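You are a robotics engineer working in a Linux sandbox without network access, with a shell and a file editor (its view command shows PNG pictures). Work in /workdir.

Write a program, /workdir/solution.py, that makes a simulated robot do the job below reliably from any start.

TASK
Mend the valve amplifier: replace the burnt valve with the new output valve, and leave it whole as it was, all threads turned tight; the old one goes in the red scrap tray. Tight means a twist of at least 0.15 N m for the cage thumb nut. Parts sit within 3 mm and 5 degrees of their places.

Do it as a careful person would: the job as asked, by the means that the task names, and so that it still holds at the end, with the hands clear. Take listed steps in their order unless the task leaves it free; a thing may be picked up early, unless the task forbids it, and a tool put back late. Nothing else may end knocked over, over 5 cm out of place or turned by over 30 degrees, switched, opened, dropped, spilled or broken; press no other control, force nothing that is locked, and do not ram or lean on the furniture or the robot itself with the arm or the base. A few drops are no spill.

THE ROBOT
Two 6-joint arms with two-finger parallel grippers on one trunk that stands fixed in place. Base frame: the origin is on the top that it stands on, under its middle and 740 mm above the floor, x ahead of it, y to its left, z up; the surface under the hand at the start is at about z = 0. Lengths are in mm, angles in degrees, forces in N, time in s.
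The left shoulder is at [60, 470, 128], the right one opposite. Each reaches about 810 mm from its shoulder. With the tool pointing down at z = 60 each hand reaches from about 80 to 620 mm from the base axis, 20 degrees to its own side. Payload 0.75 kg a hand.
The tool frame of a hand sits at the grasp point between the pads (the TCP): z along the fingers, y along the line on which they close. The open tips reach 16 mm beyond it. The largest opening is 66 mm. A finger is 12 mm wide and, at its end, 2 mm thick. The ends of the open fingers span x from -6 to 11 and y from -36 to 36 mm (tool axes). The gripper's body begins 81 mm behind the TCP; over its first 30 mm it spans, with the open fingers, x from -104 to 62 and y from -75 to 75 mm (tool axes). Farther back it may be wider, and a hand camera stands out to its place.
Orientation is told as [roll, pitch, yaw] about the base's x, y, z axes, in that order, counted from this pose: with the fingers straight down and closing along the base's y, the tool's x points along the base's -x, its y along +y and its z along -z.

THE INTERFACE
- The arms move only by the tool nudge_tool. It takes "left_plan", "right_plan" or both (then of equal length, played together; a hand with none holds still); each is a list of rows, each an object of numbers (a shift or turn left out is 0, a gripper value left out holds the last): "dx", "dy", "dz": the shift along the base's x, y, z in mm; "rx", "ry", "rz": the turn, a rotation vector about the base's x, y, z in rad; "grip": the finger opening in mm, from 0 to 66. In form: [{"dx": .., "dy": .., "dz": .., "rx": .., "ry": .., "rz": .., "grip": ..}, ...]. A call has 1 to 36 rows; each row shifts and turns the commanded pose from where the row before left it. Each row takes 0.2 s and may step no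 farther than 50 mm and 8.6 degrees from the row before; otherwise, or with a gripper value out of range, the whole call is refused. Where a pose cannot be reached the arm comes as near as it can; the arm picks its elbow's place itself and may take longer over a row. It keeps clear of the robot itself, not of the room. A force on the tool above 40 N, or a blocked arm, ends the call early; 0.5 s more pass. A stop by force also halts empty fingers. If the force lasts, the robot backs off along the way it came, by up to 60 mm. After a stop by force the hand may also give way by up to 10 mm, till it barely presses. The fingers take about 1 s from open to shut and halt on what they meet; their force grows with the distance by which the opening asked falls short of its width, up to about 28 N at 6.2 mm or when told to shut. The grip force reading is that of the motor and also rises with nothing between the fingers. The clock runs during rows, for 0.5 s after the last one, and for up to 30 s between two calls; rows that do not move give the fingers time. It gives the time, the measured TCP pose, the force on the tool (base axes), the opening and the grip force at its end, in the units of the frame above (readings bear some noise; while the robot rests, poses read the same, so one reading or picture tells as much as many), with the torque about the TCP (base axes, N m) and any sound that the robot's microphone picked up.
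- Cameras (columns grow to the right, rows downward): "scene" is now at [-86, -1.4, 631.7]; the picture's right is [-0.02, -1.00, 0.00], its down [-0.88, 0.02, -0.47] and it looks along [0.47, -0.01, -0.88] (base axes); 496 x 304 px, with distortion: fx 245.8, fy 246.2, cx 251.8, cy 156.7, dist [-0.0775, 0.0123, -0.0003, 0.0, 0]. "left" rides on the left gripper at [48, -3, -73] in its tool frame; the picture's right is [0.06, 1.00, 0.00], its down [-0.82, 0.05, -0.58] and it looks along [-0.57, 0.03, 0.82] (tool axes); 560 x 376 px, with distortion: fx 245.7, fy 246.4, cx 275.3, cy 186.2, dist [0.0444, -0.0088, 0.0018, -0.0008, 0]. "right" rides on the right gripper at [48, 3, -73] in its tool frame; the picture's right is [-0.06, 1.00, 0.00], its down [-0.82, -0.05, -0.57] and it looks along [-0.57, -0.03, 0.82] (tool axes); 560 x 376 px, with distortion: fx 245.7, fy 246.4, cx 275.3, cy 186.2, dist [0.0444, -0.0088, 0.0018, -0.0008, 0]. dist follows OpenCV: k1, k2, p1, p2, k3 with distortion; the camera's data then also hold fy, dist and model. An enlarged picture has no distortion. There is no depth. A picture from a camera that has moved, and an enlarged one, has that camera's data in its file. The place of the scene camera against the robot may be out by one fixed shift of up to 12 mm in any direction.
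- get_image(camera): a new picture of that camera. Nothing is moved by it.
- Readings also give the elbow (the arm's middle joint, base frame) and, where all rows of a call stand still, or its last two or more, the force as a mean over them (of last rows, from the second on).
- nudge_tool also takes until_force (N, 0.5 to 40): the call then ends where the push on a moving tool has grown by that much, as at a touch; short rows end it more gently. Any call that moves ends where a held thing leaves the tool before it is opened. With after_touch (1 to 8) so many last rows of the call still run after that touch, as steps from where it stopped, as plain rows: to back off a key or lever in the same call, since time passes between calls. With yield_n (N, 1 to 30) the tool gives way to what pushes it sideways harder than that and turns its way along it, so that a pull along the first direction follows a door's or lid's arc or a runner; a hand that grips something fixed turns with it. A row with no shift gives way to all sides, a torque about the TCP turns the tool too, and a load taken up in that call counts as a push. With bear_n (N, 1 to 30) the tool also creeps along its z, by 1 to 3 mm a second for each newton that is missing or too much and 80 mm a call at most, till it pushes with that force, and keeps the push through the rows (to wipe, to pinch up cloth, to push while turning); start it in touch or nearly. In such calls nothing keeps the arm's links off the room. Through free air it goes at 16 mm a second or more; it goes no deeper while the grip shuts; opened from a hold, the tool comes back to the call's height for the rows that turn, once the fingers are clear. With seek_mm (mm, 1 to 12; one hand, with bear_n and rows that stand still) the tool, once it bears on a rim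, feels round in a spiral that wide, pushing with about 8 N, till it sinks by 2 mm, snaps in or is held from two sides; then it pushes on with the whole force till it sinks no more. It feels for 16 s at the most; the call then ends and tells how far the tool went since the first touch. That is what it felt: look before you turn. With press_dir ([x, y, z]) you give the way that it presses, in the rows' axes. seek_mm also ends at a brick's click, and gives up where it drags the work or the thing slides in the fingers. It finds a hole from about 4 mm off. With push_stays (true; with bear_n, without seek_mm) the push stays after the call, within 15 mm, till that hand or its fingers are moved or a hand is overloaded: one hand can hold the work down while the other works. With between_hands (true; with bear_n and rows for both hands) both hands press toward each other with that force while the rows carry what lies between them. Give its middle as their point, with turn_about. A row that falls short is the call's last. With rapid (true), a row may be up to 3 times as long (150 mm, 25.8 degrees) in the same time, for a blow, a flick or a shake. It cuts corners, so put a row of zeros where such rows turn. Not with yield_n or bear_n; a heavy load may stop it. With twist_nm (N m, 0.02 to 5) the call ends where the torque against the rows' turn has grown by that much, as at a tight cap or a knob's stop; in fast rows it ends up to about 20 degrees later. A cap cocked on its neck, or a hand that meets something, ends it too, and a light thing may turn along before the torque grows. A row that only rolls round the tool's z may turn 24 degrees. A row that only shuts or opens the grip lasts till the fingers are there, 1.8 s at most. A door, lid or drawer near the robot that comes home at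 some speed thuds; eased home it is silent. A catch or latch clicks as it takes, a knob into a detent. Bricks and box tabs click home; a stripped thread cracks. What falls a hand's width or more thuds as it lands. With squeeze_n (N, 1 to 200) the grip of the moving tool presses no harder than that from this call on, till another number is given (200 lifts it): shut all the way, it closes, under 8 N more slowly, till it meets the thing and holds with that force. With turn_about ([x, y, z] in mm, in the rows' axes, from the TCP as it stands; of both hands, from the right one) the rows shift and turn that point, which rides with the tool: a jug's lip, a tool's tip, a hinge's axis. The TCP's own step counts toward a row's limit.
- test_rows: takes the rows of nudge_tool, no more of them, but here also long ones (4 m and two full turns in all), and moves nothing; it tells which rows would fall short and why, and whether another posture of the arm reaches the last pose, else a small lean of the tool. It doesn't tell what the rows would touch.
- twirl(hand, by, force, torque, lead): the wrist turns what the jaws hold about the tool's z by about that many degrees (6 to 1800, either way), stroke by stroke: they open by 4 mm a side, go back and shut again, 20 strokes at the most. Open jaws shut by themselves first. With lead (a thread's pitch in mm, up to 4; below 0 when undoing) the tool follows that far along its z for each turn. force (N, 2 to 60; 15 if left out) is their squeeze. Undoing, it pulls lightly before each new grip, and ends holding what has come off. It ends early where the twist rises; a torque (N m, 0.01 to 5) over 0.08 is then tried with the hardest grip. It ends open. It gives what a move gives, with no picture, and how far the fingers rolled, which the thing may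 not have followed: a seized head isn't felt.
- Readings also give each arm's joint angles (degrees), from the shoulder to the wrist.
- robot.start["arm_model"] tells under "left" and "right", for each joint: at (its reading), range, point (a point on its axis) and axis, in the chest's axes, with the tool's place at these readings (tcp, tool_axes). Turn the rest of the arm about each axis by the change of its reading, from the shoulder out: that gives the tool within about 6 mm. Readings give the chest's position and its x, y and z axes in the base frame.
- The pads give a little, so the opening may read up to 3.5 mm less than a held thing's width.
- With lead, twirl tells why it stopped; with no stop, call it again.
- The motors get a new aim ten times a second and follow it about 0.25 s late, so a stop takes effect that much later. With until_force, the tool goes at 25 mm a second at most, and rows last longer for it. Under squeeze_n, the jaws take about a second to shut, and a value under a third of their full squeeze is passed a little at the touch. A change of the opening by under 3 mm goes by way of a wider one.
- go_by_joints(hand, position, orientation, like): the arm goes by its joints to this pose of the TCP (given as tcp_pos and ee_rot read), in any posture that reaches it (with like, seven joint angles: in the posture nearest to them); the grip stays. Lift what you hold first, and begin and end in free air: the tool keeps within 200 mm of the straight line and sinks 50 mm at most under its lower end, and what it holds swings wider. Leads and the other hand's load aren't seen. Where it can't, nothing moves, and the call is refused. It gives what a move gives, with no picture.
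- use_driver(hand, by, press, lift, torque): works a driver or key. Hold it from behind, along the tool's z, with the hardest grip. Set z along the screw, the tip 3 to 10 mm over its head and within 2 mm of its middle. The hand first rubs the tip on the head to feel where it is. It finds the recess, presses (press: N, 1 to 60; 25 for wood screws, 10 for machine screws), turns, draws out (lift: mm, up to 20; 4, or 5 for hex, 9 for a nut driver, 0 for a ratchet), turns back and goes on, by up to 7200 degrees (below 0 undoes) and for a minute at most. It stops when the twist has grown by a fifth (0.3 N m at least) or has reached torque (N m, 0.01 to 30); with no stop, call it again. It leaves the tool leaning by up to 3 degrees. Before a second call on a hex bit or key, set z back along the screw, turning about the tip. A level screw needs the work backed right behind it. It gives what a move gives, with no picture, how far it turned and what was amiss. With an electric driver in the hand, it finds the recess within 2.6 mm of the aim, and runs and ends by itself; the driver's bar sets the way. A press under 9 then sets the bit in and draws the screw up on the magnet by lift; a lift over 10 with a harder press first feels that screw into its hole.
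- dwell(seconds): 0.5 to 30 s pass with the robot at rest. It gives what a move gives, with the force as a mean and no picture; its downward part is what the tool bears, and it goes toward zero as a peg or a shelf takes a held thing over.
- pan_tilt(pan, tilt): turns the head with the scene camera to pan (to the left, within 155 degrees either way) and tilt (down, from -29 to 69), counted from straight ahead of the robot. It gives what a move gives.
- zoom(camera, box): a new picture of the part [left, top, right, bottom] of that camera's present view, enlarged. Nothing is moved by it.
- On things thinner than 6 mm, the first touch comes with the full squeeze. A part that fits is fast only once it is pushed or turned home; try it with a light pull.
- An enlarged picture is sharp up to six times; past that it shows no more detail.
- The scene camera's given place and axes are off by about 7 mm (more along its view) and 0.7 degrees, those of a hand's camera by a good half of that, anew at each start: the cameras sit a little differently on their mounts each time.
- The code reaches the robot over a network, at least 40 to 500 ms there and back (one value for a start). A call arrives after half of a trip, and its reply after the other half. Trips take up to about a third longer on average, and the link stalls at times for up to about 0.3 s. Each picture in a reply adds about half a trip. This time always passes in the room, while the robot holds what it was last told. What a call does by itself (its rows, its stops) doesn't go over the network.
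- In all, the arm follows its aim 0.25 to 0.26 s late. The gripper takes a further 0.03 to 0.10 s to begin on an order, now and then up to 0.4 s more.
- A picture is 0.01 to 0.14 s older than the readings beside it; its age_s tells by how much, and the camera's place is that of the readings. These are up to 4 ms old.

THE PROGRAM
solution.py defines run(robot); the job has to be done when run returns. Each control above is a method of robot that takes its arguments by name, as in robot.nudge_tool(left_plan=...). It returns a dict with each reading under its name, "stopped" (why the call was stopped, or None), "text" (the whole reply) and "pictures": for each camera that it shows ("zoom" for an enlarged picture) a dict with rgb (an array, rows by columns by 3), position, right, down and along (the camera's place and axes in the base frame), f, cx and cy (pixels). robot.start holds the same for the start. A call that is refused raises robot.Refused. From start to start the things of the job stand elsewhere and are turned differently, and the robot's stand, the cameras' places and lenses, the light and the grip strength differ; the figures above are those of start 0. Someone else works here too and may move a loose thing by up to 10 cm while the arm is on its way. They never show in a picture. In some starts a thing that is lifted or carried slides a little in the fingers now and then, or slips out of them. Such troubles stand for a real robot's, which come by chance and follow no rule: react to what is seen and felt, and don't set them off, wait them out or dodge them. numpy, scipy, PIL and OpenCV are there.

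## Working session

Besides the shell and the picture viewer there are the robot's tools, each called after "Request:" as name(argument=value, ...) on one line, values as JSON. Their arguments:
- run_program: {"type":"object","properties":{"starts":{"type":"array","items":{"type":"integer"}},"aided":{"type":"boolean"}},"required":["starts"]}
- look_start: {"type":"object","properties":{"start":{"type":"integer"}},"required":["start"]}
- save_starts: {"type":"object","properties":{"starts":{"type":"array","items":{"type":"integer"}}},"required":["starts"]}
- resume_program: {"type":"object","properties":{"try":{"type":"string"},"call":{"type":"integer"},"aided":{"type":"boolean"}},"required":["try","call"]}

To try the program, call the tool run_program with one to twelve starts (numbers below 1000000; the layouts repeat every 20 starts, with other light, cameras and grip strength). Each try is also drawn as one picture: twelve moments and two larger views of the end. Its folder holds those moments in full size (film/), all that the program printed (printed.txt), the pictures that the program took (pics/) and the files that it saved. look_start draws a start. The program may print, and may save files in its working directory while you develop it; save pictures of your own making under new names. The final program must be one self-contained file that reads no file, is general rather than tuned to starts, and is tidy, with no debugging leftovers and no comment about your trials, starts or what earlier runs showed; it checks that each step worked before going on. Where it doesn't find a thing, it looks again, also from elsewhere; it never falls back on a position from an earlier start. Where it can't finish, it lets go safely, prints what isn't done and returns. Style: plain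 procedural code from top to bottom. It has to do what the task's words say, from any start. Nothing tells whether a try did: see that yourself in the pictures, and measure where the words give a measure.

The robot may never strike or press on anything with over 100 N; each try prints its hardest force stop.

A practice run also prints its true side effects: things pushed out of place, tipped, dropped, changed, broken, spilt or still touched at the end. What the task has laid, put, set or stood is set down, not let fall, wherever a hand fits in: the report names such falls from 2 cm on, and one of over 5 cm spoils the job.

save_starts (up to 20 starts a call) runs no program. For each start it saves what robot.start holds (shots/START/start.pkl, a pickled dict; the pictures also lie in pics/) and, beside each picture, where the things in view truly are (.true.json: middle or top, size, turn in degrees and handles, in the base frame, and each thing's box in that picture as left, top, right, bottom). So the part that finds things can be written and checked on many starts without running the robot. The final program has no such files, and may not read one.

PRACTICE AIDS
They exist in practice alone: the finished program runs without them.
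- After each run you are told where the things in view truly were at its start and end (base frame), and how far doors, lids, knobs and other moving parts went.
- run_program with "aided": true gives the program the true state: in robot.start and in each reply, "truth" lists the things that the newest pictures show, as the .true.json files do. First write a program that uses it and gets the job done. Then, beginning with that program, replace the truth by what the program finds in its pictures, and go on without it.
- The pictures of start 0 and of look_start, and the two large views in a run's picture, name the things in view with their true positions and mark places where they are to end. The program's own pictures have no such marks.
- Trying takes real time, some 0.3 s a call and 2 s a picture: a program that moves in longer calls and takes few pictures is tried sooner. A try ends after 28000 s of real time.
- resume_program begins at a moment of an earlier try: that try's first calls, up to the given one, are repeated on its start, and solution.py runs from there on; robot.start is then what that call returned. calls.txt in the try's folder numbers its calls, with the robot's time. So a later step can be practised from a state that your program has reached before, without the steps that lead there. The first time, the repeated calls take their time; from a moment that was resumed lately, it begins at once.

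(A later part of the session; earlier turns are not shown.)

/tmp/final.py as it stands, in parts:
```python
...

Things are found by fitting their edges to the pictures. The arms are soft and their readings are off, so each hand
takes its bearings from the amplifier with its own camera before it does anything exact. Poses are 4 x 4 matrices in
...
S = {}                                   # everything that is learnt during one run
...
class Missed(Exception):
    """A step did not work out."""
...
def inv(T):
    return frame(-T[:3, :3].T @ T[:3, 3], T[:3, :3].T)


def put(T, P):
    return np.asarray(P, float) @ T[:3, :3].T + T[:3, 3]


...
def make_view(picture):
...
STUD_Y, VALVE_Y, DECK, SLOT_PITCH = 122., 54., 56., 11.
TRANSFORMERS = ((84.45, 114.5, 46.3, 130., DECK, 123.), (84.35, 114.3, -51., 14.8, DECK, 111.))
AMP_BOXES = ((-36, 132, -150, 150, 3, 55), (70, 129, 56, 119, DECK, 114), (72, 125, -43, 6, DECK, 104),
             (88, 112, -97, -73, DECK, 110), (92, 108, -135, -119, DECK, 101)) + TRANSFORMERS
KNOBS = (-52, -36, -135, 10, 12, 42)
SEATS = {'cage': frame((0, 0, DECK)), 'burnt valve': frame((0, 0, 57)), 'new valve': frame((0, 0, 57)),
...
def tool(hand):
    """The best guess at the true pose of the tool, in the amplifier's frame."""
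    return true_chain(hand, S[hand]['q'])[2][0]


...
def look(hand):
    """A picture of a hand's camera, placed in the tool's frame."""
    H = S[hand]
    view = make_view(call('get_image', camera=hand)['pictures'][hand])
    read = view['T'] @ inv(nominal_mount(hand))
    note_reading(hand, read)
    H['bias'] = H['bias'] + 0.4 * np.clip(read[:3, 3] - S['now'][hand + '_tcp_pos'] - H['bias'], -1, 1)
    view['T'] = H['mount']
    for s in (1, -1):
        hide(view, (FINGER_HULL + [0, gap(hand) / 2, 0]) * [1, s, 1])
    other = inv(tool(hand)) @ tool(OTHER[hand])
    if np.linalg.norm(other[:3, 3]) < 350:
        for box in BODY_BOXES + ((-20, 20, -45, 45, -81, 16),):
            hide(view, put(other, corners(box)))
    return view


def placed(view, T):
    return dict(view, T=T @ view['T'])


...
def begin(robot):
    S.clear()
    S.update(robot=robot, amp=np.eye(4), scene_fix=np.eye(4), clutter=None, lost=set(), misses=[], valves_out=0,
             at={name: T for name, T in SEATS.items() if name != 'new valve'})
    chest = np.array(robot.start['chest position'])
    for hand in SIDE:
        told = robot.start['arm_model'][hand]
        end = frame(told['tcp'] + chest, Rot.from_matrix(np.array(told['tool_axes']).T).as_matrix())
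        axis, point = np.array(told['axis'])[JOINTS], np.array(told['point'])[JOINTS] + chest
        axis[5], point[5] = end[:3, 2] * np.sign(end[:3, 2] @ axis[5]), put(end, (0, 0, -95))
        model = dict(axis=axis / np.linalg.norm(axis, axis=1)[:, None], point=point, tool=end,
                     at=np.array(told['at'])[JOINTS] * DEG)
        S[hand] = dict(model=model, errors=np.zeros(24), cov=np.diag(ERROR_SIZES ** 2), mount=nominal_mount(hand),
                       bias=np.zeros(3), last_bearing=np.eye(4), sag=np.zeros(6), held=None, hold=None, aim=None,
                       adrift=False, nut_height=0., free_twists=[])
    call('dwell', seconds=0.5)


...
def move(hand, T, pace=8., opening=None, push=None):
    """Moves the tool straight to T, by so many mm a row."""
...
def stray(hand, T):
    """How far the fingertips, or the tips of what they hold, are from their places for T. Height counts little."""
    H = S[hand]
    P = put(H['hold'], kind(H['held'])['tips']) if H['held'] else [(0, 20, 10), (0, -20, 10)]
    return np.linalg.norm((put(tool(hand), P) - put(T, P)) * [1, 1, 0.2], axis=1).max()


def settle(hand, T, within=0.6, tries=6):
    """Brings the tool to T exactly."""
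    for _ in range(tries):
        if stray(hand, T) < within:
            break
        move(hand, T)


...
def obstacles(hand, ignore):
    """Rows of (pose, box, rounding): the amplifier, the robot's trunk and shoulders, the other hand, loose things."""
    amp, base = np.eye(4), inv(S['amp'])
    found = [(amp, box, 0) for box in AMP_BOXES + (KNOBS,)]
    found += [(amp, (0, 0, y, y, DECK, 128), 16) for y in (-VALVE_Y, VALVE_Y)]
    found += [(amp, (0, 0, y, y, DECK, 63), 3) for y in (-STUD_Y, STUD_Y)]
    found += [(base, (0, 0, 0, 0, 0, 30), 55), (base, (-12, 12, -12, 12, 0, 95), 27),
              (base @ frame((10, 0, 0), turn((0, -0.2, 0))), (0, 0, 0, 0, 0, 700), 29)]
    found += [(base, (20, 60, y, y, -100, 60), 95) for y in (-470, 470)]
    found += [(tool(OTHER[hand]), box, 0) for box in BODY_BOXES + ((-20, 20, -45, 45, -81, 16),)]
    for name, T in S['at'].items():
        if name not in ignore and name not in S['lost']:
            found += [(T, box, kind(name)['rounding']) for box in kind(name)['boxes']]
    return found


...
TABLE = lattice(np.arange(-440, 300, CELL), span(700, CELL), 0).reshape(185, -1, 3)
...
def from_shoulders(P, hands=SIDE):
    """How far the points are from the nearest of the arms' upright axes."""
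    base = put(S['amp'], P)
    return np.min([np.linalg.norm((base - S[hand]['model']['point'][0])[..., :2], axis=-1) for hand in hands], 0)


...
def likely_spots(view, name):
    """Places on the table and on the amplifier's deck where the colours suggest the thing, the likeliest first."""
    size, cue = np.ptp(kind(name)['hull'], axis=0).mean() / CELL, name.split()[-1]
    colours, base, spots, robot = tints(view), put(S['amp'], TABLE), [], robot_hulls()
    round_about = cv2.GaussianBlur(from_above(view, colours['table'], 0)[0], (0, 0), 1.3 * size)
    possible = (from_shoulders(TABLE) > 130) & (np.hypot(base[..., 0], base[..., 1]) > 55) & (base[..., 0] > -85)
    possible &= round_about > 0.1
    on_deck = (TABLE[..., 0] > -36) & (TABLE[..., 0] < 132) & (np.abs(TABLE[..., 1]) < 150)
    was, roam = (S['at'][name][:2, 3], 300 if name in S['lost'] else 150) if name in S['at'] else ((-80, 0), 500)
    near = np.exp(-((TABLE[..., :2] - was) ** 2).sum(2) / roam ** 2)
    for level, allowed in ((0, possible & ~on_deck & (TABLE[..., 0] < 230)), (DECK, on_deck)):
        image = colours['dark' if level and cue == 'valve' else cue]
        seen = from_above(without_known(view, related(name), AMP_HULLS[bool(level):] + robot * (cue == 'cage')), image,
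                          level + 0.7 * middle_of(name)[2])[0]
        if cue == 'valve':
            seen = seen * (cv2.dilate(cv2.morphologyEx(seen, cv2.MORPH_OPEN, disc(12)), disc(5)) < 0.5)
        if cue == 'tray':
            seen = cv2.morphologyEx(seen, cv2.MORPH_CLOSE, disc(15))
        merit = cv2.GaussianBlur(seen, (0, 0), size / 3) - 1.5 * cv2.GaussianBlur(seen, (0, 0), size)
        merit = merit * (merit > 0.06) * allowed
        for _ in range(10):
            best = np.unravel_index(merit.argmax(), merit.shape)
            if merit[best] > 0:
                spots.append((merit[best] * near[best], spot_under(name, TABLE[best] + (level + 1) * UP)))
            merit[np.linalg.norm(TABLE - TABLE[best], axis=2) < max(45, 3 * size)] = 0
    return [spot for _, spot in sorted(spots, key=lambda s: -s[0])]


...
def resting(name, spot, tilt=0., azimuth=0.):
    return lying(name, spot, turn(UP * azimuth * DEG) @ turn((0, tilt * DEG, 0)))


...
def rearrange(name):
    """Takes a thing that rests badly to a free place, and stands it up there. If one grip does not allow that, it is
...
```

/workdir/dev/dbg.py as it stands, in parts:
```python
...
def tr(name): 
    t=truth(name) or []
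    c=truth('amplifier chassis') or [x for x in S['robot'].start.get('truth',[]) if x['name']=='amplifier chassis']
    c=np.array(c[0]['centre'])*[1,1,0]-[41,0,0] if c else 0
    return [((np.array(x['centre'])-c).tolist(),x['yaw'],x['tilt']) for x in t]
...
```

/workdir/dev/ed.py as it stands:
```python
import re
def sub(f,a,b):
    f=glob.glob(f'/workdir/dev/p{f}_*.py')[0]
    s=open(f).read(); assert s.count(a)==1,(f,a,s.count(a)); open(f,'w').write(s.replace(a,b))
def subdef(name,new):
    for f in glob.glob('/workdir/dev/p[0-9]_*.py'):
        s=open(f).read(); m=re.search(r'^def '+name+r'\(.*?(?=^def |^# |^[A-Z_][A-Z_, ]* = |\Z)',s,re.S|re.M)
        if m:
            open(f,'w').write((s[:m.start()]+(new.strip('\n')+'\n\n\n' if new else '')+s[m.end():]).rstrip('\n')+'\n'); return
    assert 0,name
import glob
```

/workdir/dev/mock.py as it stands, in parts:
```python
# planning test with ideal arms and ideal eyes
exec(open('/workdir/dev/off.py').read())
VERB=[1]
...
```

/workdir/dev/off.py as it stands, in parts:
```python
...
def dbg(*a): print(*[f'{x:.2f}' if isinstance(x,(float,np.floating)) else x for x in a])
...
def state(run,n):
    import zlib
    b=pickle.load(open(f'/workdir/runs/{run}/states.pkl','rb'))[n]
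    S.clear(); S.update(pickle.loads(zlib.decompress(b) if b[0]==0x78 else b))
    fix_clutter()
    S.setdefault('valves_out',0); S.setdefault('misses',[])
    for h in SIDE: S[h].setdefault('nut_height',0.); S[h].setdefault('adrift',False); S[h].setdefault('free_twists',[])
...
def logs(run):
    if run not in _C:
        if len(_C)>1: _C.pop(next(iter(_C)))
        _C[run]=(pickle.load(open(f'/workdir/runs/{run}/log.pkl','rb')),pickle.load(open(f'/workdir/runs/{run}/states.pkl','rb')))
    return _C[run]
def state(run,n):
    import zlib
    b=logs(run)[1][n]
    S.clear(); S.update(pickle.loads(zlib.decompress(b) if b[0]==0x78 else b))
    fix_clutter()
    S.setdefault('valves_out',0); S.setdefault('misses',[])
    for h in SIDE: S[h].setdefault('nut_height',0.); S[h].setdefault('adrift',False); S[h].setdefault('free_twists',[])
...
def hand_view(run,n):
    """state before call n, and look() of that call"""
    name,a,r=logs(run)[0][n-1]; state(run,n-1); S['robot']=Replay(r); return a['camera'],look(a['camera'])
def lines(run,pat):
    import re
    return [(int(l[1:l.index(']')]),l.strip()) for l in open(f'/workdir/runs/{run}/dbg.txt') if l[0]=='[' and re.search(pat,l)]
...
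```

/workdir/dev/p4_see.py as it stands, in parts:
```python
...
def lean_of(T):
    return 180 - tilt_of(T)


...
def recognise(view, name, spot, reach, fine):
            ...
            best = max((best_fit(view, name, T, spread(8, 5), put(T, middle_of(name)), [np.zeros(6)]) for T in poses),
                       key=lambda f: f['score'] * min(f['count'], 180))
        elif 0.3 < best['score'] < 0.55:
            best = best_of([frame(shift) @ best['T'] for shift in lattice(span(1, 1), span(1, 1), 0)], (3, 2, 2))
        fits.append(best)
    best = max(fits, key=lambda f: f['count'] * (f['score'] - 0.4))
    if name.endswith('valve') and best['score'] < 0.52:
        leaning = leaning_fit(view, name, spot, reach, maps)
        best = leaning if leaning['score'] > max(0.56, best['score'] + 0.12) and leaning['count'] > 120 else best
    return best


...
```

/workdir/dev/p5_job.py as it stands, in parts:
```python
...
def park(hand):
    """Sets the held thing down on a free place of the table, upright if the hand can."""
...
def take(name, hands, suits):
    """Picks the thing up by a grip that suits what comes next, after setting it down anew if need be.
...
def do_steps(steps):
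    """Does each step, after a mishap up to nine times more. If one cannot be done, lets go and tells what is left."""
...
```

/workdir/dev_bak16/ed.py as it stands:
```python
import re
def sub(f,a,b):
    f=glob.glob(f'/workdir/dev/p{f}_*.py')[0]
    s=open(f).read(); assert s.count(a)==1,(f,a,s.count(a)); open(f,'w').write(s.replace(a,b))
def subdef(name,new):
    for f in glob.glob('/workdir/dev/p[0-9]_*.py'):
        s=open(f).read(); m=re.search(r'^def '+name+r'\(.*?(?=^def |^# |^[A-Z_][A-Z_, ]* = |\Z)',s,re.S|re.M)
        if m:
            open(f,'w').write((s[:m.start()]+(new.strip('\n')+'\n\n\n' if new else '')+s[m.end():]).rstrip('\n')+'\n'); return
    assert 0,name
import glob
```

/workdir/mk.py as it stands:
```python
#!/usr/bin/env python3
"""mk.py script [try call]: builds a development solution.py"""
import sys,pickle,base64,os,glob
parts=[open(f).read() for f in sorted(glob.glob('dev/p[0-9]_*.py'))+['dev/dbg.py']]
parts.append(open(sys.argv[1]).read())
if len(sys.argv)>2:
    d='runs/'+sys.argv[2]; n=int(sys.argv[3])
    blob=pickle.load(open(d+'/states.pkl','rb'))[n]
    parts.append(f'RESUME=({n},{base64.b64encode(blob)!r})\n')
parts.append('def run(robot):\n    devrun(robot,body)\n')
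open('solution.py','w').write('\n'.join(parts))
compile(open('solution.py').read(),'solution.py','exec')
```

```bash
cd /workdir; cp /tmp/final_b.py solution.py; grep -n "DROP\|TROUBLE" runs/064_start538/dbg.txt | cut -c1-170; awk '/DROP burnt/{f=1} f{print} /STEP fitting/{exit}' runs/064_start538/dbg.txt | grep -v "tray at\|nut at\|cage at\|new valve at\|survey\|amp " | cut -c1-200 | head -70
```

```text
126:[129] DROP burnt valve [ 21.21 -17.37 129.31] tilt [-0.53  0.36] yaw -0.4
127:[131] TROUBLE laying the burnt valve in the tray the burnt valve slipped out of the fingers 
174:[195] TROUBLE laying the burnt valve in the tray the fingers did not get the burnt valve 
204:[230] TROUBLE laying the burnt valve in the tray stopped in row 5 (right hand): the force on the tool passed its limit at 40 N (the readings are from after the stop);
238:[275] TROUBLE laying the burnt valve in the tray stopped in row 10 (right hand): the force on the tool passed its limit at 40 N (the readings are from after the stop)
342:[391] DROP new valve [-118.99 -210.71   80.35] tilt [39.42 68.04] yaw 156.4
343:[393] TROUBLE fitting the new valve the new valve slipped out of the fingers 
500:[553] TROUBLE putting the thumb nuts on the left nut is not where it was 
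[129] DROP burnt valve [ 21.21 -17.37 129.31] tilt [-0.53  0.36] yaw -0.4
[131] TROUBLE laying the burnt valve in the tray the burnt valve slipped out of the fingers 
[134] travel right 0 [[16.0, -443.0, 260.0]] ends [ 57.52 200.67] 14
[147] burnt valve at [-204.  -96.    0.] score 0.37 n 200 x [ 0.98 -0.02  0.03] [ 0.07 -0.   -0.06]
[148] burnt valve at [ 20.52 -16.62  56.  ] score 0.61 n 136 x [-10.76  -3.77  16.89] [-0.44 -0.4  -0.34]
[155] burnt valve at [-38.31 -11.88   0.  ] score 0.38 n 164 x [-0.2  -0.52 -0.02] [-0.04 -0.05  1.45]
[156] burnt valve at [-204.  -96.    0.] score 0.37 n 200 x [ 1.   -0.03  0.01] [ 0.07 -0.   -0.04]
[157] burnt valve at [-244.  -52.    0.] score 0.36 n 183 x [0.01 0.94 0.02] [-0.04  0.   -0.12]
[158] burnt valve at [  32. -228.    0.] score 0.30 n 177 x [0.21 0.5  0.02] [-0.01 -0.04  1.13]
[159] burnt valve at [  32. -276.    0.] score 0.27 n 166 x [-0.21 -0.43  0.01] [-0.01 -0.03 -0.87]
[160] burnt valve at [ 148. -228.    0.] score 0.28 n 166 x [-0.46  1.13 -0.03] [-0.   -0.    0.13]
[161] burnt valve at [ 152. -276.    0.] score 0.30 n 166 x [-1.76  0.97 -0.1 ] [-0.   -0.01 -0.39]
[161] travel left 0 [[-60.0, 260.0, 200.0]] ends [152.8  93.1] 14
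[164] bearing left score 0.63 n 172 x [ 0.18 -0.53  0.16] [ 0.03  0.06 -0.03]
[165] burnt valve at [-38.31 -11.88   0.  ] score 0.34 n 130 x [ 0.   -0.03 -0.02] [-0.01 -0.03 -0.  ]
[166] burnt valve at [ 52. -40.  56.] score 0.66 n 69 x [ 0.53  0.03 -0.08] [ 0.04 -0.12  3.44]
[166] travel left 0 [[9.0, 237.0, 260.0]] ends [ 93.   148.98] 14
[174] burnt valve at [ 53.74 -59.55  56.  ] score 0.73 n 118 x [ 0.39 -1.05 -0.04] [ 0.05 -0.07  2.58]
[174] rearrange burnt valve right 0 [ 29.9  -23.17  73.61] tilt [-74.11 -47.44] yaw -57.4 tool [ 64.61 -77.49  79.3 ] tilt [-0.  0.] yaw 122.6 to 92 [-157.49    9.22   17.64] tilt [-76.18 -44.06] yaw 
[174] travel right 8 [[65.0, -78.0, 142.0], [65.0, -78.0, 115.0]] ends [200.31   0.3 ] 14
[176] bearing right score 0.54 n 106 x [-0.2  -1.12  0.76] [-0.07  0.01 -0.09]
[176] sight burnt valve score 0.60 n 164 x [ 0.96 -0.06 -0.79] [ 0.11  0.1  -0.67]
[182] settled right 5 2.08 [ 1.58 -0.28 -6.48 -0.42  0.12 -0.07]
[183] bearing right score 0.53 n 112 x [-0.09  0.12  0.06] [ 0.01 -0.03 -0.04]
[183] sight burnt valve score 0.61 n 164 x [-0.    0.31 -0.14] [0.02 0.01 0.12]
[189] settled right 5 2.19 [ 0.63 -1.9  -2.14 -0.46  0.05 -0.18]
[192] settled right 1 7.39 [  1.24  -3.61 -29.28  -2.41   1.29  -0.38]
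[193] shut right t 456.80 [ 63.94 -70.77 100.48] tilt [ 2.82 -0.66] yaw 122.6 F [-5.2, -2.5, 22.0] T [0.06, 0.02, 0.05] gap 0.20 gf 20.40 q6 -60.00
[195] TROUBLE laying the burnt valve in the tray the fingers did not get the burnt valve 
[198] travel right 0 [[15.0, -443.0, 260.0]] ends [ 18.   198.59] 14
[210] burnt valve at [ 54.04 -59.09  56.  ] score 0.91 n 89 x [2.93 1.01 0.07] [-0.17  0.21 -7.74]
[217] burnt valve at [ 42.01 -66.11  56.  ] score 0.93 n 87 x [-1.21 -1.2  -0.1 ] [ 0.03 -0.07  2.16]
[224] burnt valve at [ 42.01 -66.1   56.  ] score 0.92 n 87 x [-1.2  -1.21 -0.1 ] [ 0.03 -0.07  2.15]
[224] rearrange burnt valve right 0 [ 19.15 -29.72  73.54] tilt [-74.48 -46.89] yaw -57.8 tool [ 43.77 -68.89  77.31] tilt [33.86 21.29] yaw -57.8 to 0 [-216. -220.    0.] tilt [0. 0.] yaw 30.1 [-220.
[224] travel right 0 [[66.0, -105.0, 128.0]] ends [197.68  10.23] 14
[226] bearing right score 0.60 n 129 x [0.41 0.58 1.19] [-0.1   0.09 -0.07]
[226] sight burnt valve score 0.73 n 164 x [ 0.84  0.54 -3.27] [-0.24 -0.13 -0.6 ]
[230]    >> nudge_tool stopped in row 5 (right hand): the force on the tool passed its limit at 40 N (the readings are from after the stop); the commanded pose is now the measured one | STOPPED stoppe
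[230] TROUBLE laying the burnt valve in the tray stopped in row 5 (right hand): the force on the tool passed its limit at 40 N (the readings are from after the stop); the commanded pose is now the mea
[233] travel right 0 [[15.0, -443.0, 260.0]] ends [ 11.46 199.16] 14
[245] burnt valve at [ 42.86 -65.58  56.  ] score 0.92 n 87 x [ 0.12  0.54 -0.04] [ 0.03 -0.07  2.2 ]
[252] burnt valve at [ 41.89 -66.14  56.  ] score 0.93 n 87 x [-1.13 -1.21 -0.1 ] [ 0.02 -0.07  2.14]
[259] burnt valve at [ 41.97 -66.14  56.  ] score 0.93 n 87 x [-1.18 -1.21 -0.1 ] [ 0.03 -0.07  2.17]
[259] rearrange burnt valve right 0 [ 19.12 -29.76  73.54] tilt [-74.47 -46.91] yaw -57.8 tool [ 43.75 -68.92  77.31] tilt [33.86 21.3 ] yaw -57.8 to 0 [-216. -220.    0.] tilt [0. 0.] yaw 30.1 [-220.
[259] travel right 0 [[66.0, -105.0, 128.0]] ends [201.13  10.24] 14
[261] bearing right score 0.63 n 130 x [-0.04  0.33 -0.32] [-0.09  0.01 -0.04]
[261] sight burnt valve score 0.72 n 164 x [ 0.88  0.59 -3.16] [-0.15 -0.07 -0.59]
[267] settled right 5 9.73 [ -8.57   0.85 -18.09  -1.81   1.22   0.75]
[268] bearing right score 0.60 n 122 x [0.12 0.1  0.12] [-0.02  0.07 -0.  ]
[268] sight burnt valve score 0.63 n 162 x [-0.11 -0.3   0.13] [-0.01  0.   -0.2 ]
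[274] settled right 5 9.77 [ -8.64  -0.18 -17.84  -2.04   1.07   0.9 ]
[275]    >> nudge_tool stopped in row 10 (right hand): the force on the tool passed its limit at 40 N (the readings are from after the stop); the commanded pose is now the measured one | STOPPED stopp
[275] TROUBLE laying the burnt valve in the tray stopped in row 10 (right hand): the force on the tool passed its limit at 40 N (the readings are from after the stop); the commanded pose is now the me
[278] travel right 0 [[15.0, -443.0, 260.0]] ends [ 16.   198.79] 14
[290] burnt valve at [ 42.68 -65.92  56.  ] score 0.92 n 88 x [2.53 0.8  0.07] [-0.16  0.21 -7.58]
[297] burnt valve at [ 41.8  -66.22  56.  ] score 0.93 n 87 x [-0.97 -1.17 -0.09] [ 0.03 -0.07  2.1 ]
[304] burnt valve at [ 42.04 -66.18  56.  ] score 0.93 n 87 x [-1.18 -1.21 -0.09] [ 0.03 -0.07  2.14]
[304] rearrange burnt valve right 0 [ 19.2  -29.79  73.54] tilt [-74.49 -46.87] yaw -57.9 tool [ 46.59 -73.37  79.7 ] tilt [ 0. -0.] yaw 122.1 to 92 [-157.49    9.22   17.64] tilt [-76.18 -44.05] yaw 
[304] travel right 0 [[47.0, -73.0, 146.0]] ends [201.31  23.15] 14
[306] bearing right score 0.58 n 131 x [-0.33 -0.55 -0.61] [ 0.08 -0.07 -0.17]
[306] sight burnt valve score 0.64 n 162 x [ 0.68  0.16 -3.11] [-0.26 -0.14 -0.43]
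[309] settled right 3 0.70 [ 0.6  -0.3   1.03  0.15  0.01 -0.04]
[310] bearing right score 0.61 n 97 x [-0.25 -0.31 -0.1 ] [-0.   -0.07 -0.03]
[310] sight burnt valve score 0.62 n 162 x [0.46 0.11 0.51] [-0.19 -0.13  0.19]
[312] settled right 2 0.59 [ 0.38 -0.34  1.51  0.02  0.09 -0.07]
[315] settled right 1 3.16 [-2.41  0.74 -8.34 -0.55  0.45  0.32]
[316] shut right t 684.90 [ 50.1  -73.37  80.5 ] tilt [-0.28 -0.48] yaw 121.6 F [-5.4, -12.1, 2.2] T [0.05, -0.07, -0.09] gap 27.10 gf 30.70 q6 -57.10
[317] pull right t 686.30 [ 50.37 -71.94  88.4 ] tilt [ 0.05 -0.64] yaw 121.6 F [-2.1, -6.0, -3.6] T [0.04, -0.11, -0.06] gap 27.10 gf 30.80 q6 -57.00
[319] hold burnt valve score 0.68 n 126 x [-0.54  0.15 -0.91] [ 0.   -0.09 -0.15]
[319] travel right 86 [[50.0, -143.0, 131.0], [-109.0, -116.0, 96.0], [-131.0, -37.0, 46.0]] ends [ 0.23 20.  ] 14
```

```bash
cd /workdir; cat > /tmp/v5.py <<'E'
import cv2,glob,numpy as np
a=cv2.imread(sorted(glob.glob('/workdir/runs/064_start527/pics/*scene*.png'))[-1])
import re
ns=[int(l[1:l.index(']')]) for l in open('/workdir/runs/064_start538/dbg.txt') if 'sight burnt' in l]
print(ns)
ims=[cv2.resize(a,(744,456))]
for f in sorted(glob.glob('/workdir/runs/064_start538/f*_sight_burnt*'))[2:7]:
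    print(f); ims.append(cv2.resize(cv2.imread(f),(744,456)))
while len(ims)<6: ims.append(ims[0]*0)
cv2.imwrite('/tmp/m.png',np.vstack([np.hstack(ims[:2]),np.hstack(ims[2:4]),np.hstack(ims[4:6])]))
E
python3 /tmp/v5.py; grep "DROP" runs/064_start527/dbg.txt runs/064_start534/dbg.txt
```

```text
[115, 117, 176, 183, 226, 261, 268, 306, 310, 341, 343]
/workdir/runs/064_start538/f0176_sight_burnt_valve0.jpg
/workdir/runs/064_start538/f0183_sight_burnt_valve0.jpg
/workdir/runs/064_start538/f0226_sight_burnt_valve0.jpg
/workdir/runs/064_start538/f0261_sight_burnt_valve0.jpg
/workdir/runs/064_start538/f0268_sight_burnt_valve0.jpg
runs/064_start527/dbg.txt:[65] DROP right nut [ -72.78 -186.8    71.57] tilt [ 0.01 -0.05] yaw 30.0
runs/064_start534/dbg.txt:[132] DROP burnt valve [ 100.75 -231.78   76.96] tilt [-21.01  -0.3 ] yaw -1.9
runs/064_start534/dbg.txt:[183] DROP new valve [-138.24 -187.58   38.09] tilt [ 3.59 -0.22] yaw -151.3
```

View /tmp/m.png

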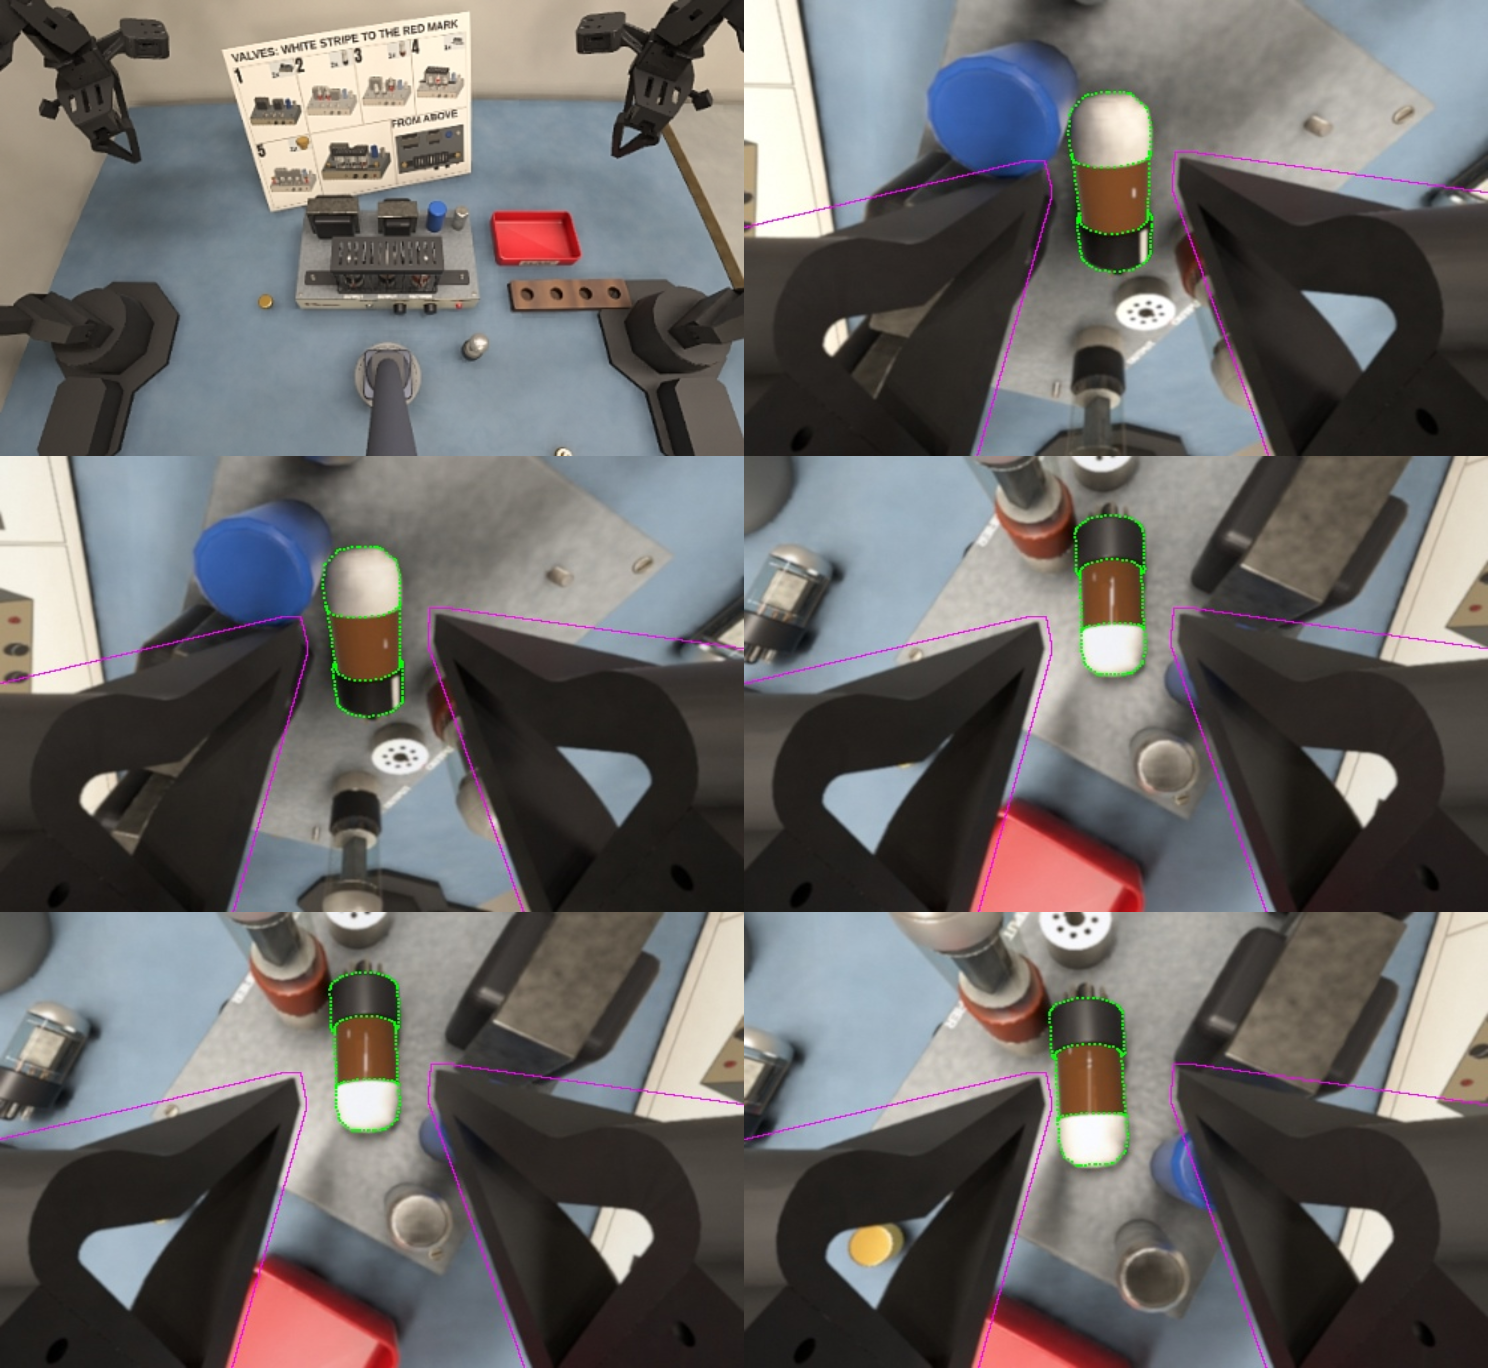

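```bash
cd /workdir; cat > /tmp/e6.py <<'E'
import glob; exec(open('/workdir/dev/ed.py').read())
sub(4,'''    possible = (from_shoulders(TABLE) > 130) & (np.hypot(base[..., 0], base[..., 1]) > 55) & (base[..., 0] > -85)
    possible &= round_about > 0.1
''','''    possible = (from_shoulders(TABLE) > 130) & (np.hypot(base[..., 0], base[..., 1]) > 55) & (round_about > 0.1)
    possible &= base[..., 0] > (-160 if cue == 'nut' and name in S['lost'] else -85)
''')
sub(4,"max(0.56, best['score'] + 0.12) and leaning['count'] > 120","0.66 and leaning['count'] > 140")
sub(3,'''    found = [(amp, box, 0) for box in AMP_BOXES + (KNOBS,)]
''','''    found = [(amp, box, 0) for box in AMP_BOXES + (KNOBS,)] + [(amp, box, 3) for box in CAPACITORS]
''')
sub(1,'''AMP_BOXES = ((-36, 132, -150, 150, 3, 55), (70, 129, 56, 119, DECK, 114), (72, 125, -43, 6, DECK, 104),
             (88, 112, -97, -73, DECK, 110), (92, 108, -135, -119, DECK, 101)) + TRANSFORMERS
''','''CAPACITORS = ((88, 112, -97, -73, DECK, 110), (92, 108, -135, -119, DECK, 101))
AMP_BOXES = ((-36, 132, -150, 150, 3, 55), (70, 129, 56, 119, DECK, 114),
             (72, 125, -43, 6, DECK, 104)) + CAPACITORS + TRANSFORMERS
''')
sub(3,'''    for _ in range(tries):
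        if stray(hand, T) < within:
            break
        move(hand, T)
    dbg('settled', hand, _,''','''    for k in range(tries):
        if stray(hand, T) < within:
            break
        if k > 1 and tool(hand)[2, 3] > T[2, 3] + 14:
            raise Missed(f'the {hand} hand is held up')
        move(hand, T)
    dbg('settled', hand, k,''')
E
python3 /tmp/e6.py
cat runs/05[678]_*/dbg.txt runs/06[04]_*/dbg.txt | grep settled | tr -d '[]' | awk '{z=$8; n++; if (z<-9) print} END{print n}' | head -20
cat > /tmp/v6.py <<'E'
exec(open('/workdir/dev/off.py').read())
run='064_start527'; L=logs(run)[0]; name='right nut'
print([l for n,l in lines(run,'TROUBLE')][:2])
for n in [i+1 for i,(nm,a,r) in enumerate(L) if nm=='get_image' and 70<i<125]:
    c=L[n-1][1]['camera']
    if c=='scene':
        state(run,n); v=placed(make_view(L[n-1][2]['pictures']['scene']),S['scene_fix'])
    else:
        _,v=hand_view(run,n); v=placed(v,tool(c))
    print(n,c,[s[:2].tolist() for s in likely_spots(v,name)[:6]])
class Done(Exception): pass
def pick(h,n,G,*a): raise Done(h)
state(run,84)
S['at'][name]=resting(name,put(inv(S['amp']),(-115,-261,0)),180); S['lost']=set(); print(S['at'][name][:3,3])
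try: rearrange(name)
except (Done,Missed) as d: print(repr(d))
E
python3 /tmp/v6.py; ./final.py /tmp/final_c.py
```

```text
55 settled left 0 1.84 -0.23 -0.   -9.17 -0.24 -0.25 -0.21
268 settled left 1 8.42  -6.07   3.66 -15.35   2.53   2.02   0.95
304 settled left 1 7.26  -4.66   3.86 -15.29   2.42   1.91  -0.21
333 settled left 5 4.31  1.67 -2.23 -9.01 -4.79 -3.98 -0.11
340 settled left 5 5.30   1.11  -3.43 -14.19  -3.85  -3.02  -0.13
343 settled left 1 4.64   0.95  -2.32 -15.84  -3.56  -2.82  -0.18
372 settled left 5 3.64  -0.34  -0.83 -16.26  -2.77  -2.23  -0.08
379 settled left 5 4.47  -2.1    1.72 -18.78  -2.37  -1.88   0.05
382 settled left 1 3.92  -1.75   1.14 -17.18  -2.3   -1.85  -0.03
410 settled left 5 5.05  -3.73   1.15 -16.97  -2.35  -1.04   0.03
417 settled left 5 4.94  -3.2    1.83 -17.64  -2.    -1.4    0.04
420 settled left 1 4.24  -2.56   1.45 -16.23  -2.23  -1.61  -0.14
447 settled left 5 5.57  -3.32   3.18 -17.63  -1.9   -1.35   0.04
454 settled left 5 5.63  -3.48   2.98 -18.14  -1.9   -1.45  -0.06
457 settled left 1 5.04  -2.83   2.9  -16.83  -2.13  -1.66  -0.04
486 settled left 5 6.55  -0.97   5.41 -18.35  -0.49  -2.85   0.61
493 settled left 5 6.29   0.8    5.29 -16.81  -1.05  -2.55   0.51
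496 settled left 1 5.86   0.38   4.83 -17.58  -1.35  -2.66   0.34
525 settled left 5 5.38  -1.78   4.03 -17.63  -1.52  -1.96   0.22
532 settled left 5 5.60  -2.6    3.92 -17.77  -1.75  -1.57   0.12
['[67] TROUBLE undoing the thumb nuts the right nut slipped out of the fingers', '[125] TROUBLE undoing the thumb nuts the right nut is nowhere to be seen']
74 scene []
76 scene []
84 left [[220.0, 200.0], [176.0, 228.0], [184.0, 172.0]]
91 right [[-264.0, -264.0], [-32.0, -72.0], [-32.0, -12.0], [-28.0, 40.0], [-112.0, 64.0], [-196.0, 0.0]]
101 left []
106 right [[224.0, 72.0], [212.0, 268.0], [200.0, 216.0], [228.0, 348.0]]
115 left [[-272.0, -264.0], [-12.0, -320.0], [-12.0, -260.0], [172.0, 184.0]]
122 right [[-268.0, -256.0], [-4.0, -236.0]]
[-254.86 -245.86   19.  ]
rearrange right nut right 0 [-254.86 -245.86   19.  ] tilt [ 0. -0.] yaw -0.0 tool [-260.17 -245.86   18.92] tilt [  0. -45.] yaw -0.0 to 90 [ 172.75 -420.23   12.  ] tilt [-77.94 -45.  ] yaw -60.0 [ 172.71 -420.16   17.3 ] tilt [38.97 22.5 ] yaw -60.0
Done('right')
unused ['run']
calibrate_camera unused {'eye'}
take_cage_off unused {'hand', 'G'}
2109 lines
```

```bash
cd /workdir; for f in runs/05[678]_*/dbg.txt runs/06[04]_*/dbg.txt; do c=$(grep settled $f | tr -d '[]' | awk '$8<-11' | wc -l); [ $c -gt 0 ] && echo $f $c; done; cat > dev/h15.py <<'E'
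def body():
    do_steps(((regroup, 'regroup'),))
    take('right nut', ['right'], lambda _, G: lean_of(G) < 5)
    park('right')
    dbg(tr('cage thumb nut'))
E
./mk.py dev/h15.py 064_start527 67
```

```text
runs/058_start503/dbg.txt 20
runs/060_start516/dbg.txt 1
runs/064_start538/dbg.txt 3
```

Request:
resume_program(try="064_start527", call=67, aided=true)

```text
start 527: the program ran to its end; ended at 466 s after 102 calls; force stops 0; side effects: none; picture: runs/065_start527/film.png
truly, at the start (base frame, mm): valve cage middle [152.0, 0.0, 104.0], turned -90.0 degrees; output valve middle [152.0, 54.0, 100.0], turned -90.0 degrees; output valve middle [41.0, -135.0, 43.0], turned 90.0 degrees; rectifier valve middle [152.0, -54.0, 100.0], turned -90.0 degrees; cage thumb nut middle [152.0, 122.0, 68.0], turned -90.0 degrees; cage thumb nut middle [152.0, -122.0, 68.0], turned -90.0 degrees; burnt valve middle [152.0, 0.0, 100.0], turned -90.0 degrees; red scrap tray top [245.0, -275.0, 4.0], turned -90.0 degrees; amplifier chassis middle [193.0, 0.0, 62.0], turned -90.0 degrees; leaflet middle [454.0, 48.0, 133.0], turned -77.0 degrees; scrap tray middle [245.0, -275.0, 17.0], turned -90.0 degrees; valve holder middle [135.0, -320.0, 10.0], turned 0.0 degrees
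truly, at the end (base frame, mm): valve cage middle [152.0, 0.0, 104.0], turned -90.0 degrees; output valve middle [152.0, 54.0, 100.0], turned -90.0 degrees; output valve middle [41.0, -135.0, 43.0], turned 90.0 degrees; rectifier valve middle [152.0, -54.0, 100.0], turned -90.0 degrees; cage thumb nut middle [125.0, 211.0, 10.0], turned -43.0 degrees; cage thumb nut middle [80.0, -188.0, 10.0], turned -168.0 degrees; burnt valve middle [152.0, 0.0, 100.0], turned -90.0 degrees; red scrap tray top [245.0, -275.0, 4.0], turned -90.0 degrees; valve holder middle [135.0, -320.0, 10.0], turned 0.0 degrees; scrap tray middle [245.0, -275.0, 17.0], turned -90.0 degrees; amplifier chassis middle [193.0, 0.0, 62.0], turned -90.0 degrees; leaflet middle [454.0, 48.0, 133.0], turned -77.0 degrees
The amplifier is mended.
```

```bash
cd /workdir; rm -rf dev_bak17; cp -r dev dev_bak17; ./final.py; cp solution.py /tmp/final_c.py; diff /tmp/final_b.py solution.py; grep -n "dbg\|show(\|truth\|open(\|pickle\|import " solution.py
```

```text
unused ['run']
calibrate_camera unused {'eye'}
take_cage_off unused {'hand', 'G'}
2109 lines
168,169c168,170
< AMP_BOXES = ((-36, 132, -150, 150, 3, 55), (70, 129, 56, 119, DECK, 114), (72, 125, -43, 6, DECK, 104),
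<              (88, 112, -97, -73, DECK, 110), (92, 108, -135, -119, DECK, 101)) + TRANSFORMERS
---
> CAPACITORS = ((88, 112, -97, -73, DECK, 110), (92, 108, -135, -119, DECK, 101))
> AMP_BOXES = ((-36, 132, -150, 150, 3, 55), (70, 129, 56, 119, DECK, 114),
>              (72, 125, -43, 6, DECK, 104)) + CAPACITORS + TRANSFORMERS
698c699
<     for _ in range(tries):
---
>     for k in range(tries):
700a702,703
>         if k > 1 and tool(hand)[2, 3] > T[2, 3] + 14:
>             raise Missed(f'the {hand} hand is held up')
728c731
<     found = [(amp, box, 0) for box in AMP_BOXES + (KNOBS,)]
---
>     found = [(amp, box, 0) for box in AMP_BOXES + (KNOBS,)] + [(amp, box, 3) for box in CAPACITORS]
916c919,921
<     red, glare = (r > 2 * g) & (r > 2 * b) & (g < 1.3 * b), (r > 245) & (g > 215) & (g > b + 30)
---
>     amid_table = cv2.blur(table.astype(np.float32), (int(60 * view['f'][0] / view['T'][2, 3]),) * 2) > 0.55
>     glare = (g > 215) & ((r > 245) & (g > b + 30) | (r > 235) & amid_table)
>     red = (r > 2 * g) & (r > 2 * b) & (g < 1.3 * b)
1002,1003c1007,1008
<     possible = (from_shoulders(TABLE) > 130) & (np.hypot(base[..., 0], base[..., 1]) > 55) & (base[..., 0] > -85)
<     possible &= round_about > 0.1
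---
>     possible = (from_shoulders(TABLE) > 130) & (np.hypot(base[..., 0], base[..., 1]) > 55) & (round_about > 0.1)
>     possible &= base[..., 0] > (-160 if cue == 'nut' and name in S['lost'] else -85)
1084a1090,1104
> def leaning_fit(view, name, spot, reach, maps):
>     """The best fit of a valve that leans on something near the spot."""
>     shape, ray, found = kind(name)['shape'], view['T'][:3, 3] - spot - 30 * UP, []
>     middle, steps = spot + 30 * UP + 18 * ray / ray[2], lattice(span(reach, 3), span(reach, 3), 0, 0, 0, 0)
>     for tilt, azimuth in lattice((35, 55, 72, 108, 125), range(0, 360, 15)):
>         R = turn(UP * azimuth * DEG) @ turn((0, tilt * DEG, 0))
>         T = frame(middle - R @ middle_of(name), R)
>         found += [(merit, shifted(T, x)) for merit, x in best_steps(view, shape, T, steps, middle, 6, 1, maps)]
>     poses = [T for _, T in sorted(found, key=lambda f: -f[0])[:4]]
>     for _ in range(2):
>         fits = [fit([view], shape, T, doubt_for(name, T, 10, 10), put(T, middle_of(name))) for T in poses]
>         poses = [f['T'] for f in fits]
>     return max(fits, key=lambda f: f['score'])
> 
> 
1111c1131,1135
<     return max(fits, key=lambda f: f['count'] * (f['score'] - 0.4))
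---
>     best = max(fits, key=lambda f: f['count'] * (f['score'] - 0.4))
>     if name.endswith('valve') and best['score'] < 0.52:
>         leaning = leaning_fit(view, name, spot, reach, maps)
>         best = leaning if leaning['score'] > 0.66 and leaning['count'] > 140 else best
>     return best
1483a1508,1538
> def shove(name):
>     """Pushes a valve that lies in a narrow place out of it lengthwise, with the fingertips. Tells if it did."""
>     def is_open(T):
>         return any(can_pick(hand, name, T @ G) for G in grasps(name, T)[:14] for hand in SIDE)
> 
>     T, light = S['at'][name], [name, 'left nut', 'right nut']
>     hull, blocks = put(T, kind(name)['hull']), obstacles('left', light)
>     for far, s in lattice(range(45, 220, 25), (1, -1)):
>         way = s * T[:3, 2] * [1, 1, 0]
>         space = room(hull + np.linspace(0, far, 12)[:, None, None] * way, blocks).min(1)
>         if space.min() < min(space[0], 0) - 8 or not all(is_open(frame(k * way) @ T) for k in (far - 20, far)):
>             continue
>         behind = put(T, middle_of(name)) - 60 * way - 7 * UP
>         for margin, lean, yaw, hand in itertools.product((3, 0), (0, 12, -12, 24, -24), (90, -90), nearer_first(T)):
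>             first = upright(behind, np.arctan2(way[1], way[0]) / DEG + yaw)
>             first = first @ frame(R=turn((0, lean * DEG, 0))) @ frame(-FINGERTIPS)
>             poses = [frame(k * way) @ first for k in np.arange(0, far + 11, 7)]
>             if fits_at(hand, poses + [raised(first, 45), raised(poses[-1], 45)], 3, light, margin):
>                 stand_by(OTHER[hand])
>                 travel(hand, raised(first, 45), 3)
>                 take_bearing(hand, look(hand))
>                 settle(hand, raised(first, 35), 1.5)
>                 move(hand, first, 5)
>                 move(hand, poses[-1], 4, push=0)
>                 move(hand, raised(poses[-1], 45))
>                 S['at'][name] = frame(far * way) @ T
>                 S['lost'].add(name)
>                 return True
>     return False
> 
> 
1489c1544,1545
<     raise Missed(f'the {name} is out of reach')
---
>     if not (name.endswith('valve') and tilt_of(S['at'][name]) > 70 and shove(name)):
>         raise Missed(f'the {name} is out of reach')
8:import itertools
10:import cv2
11:import numpy as np
12:from scipy.sparse.csgraph import dijkstra
13:from scipy.spatial.transform import Rotation as Rot
1510:    def is_open(T):
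1518:        if space.min() < min(space[0], 0) - 8 or not all(is_open(frame(k * way) @ T) for k in (far - 20, far)):
```

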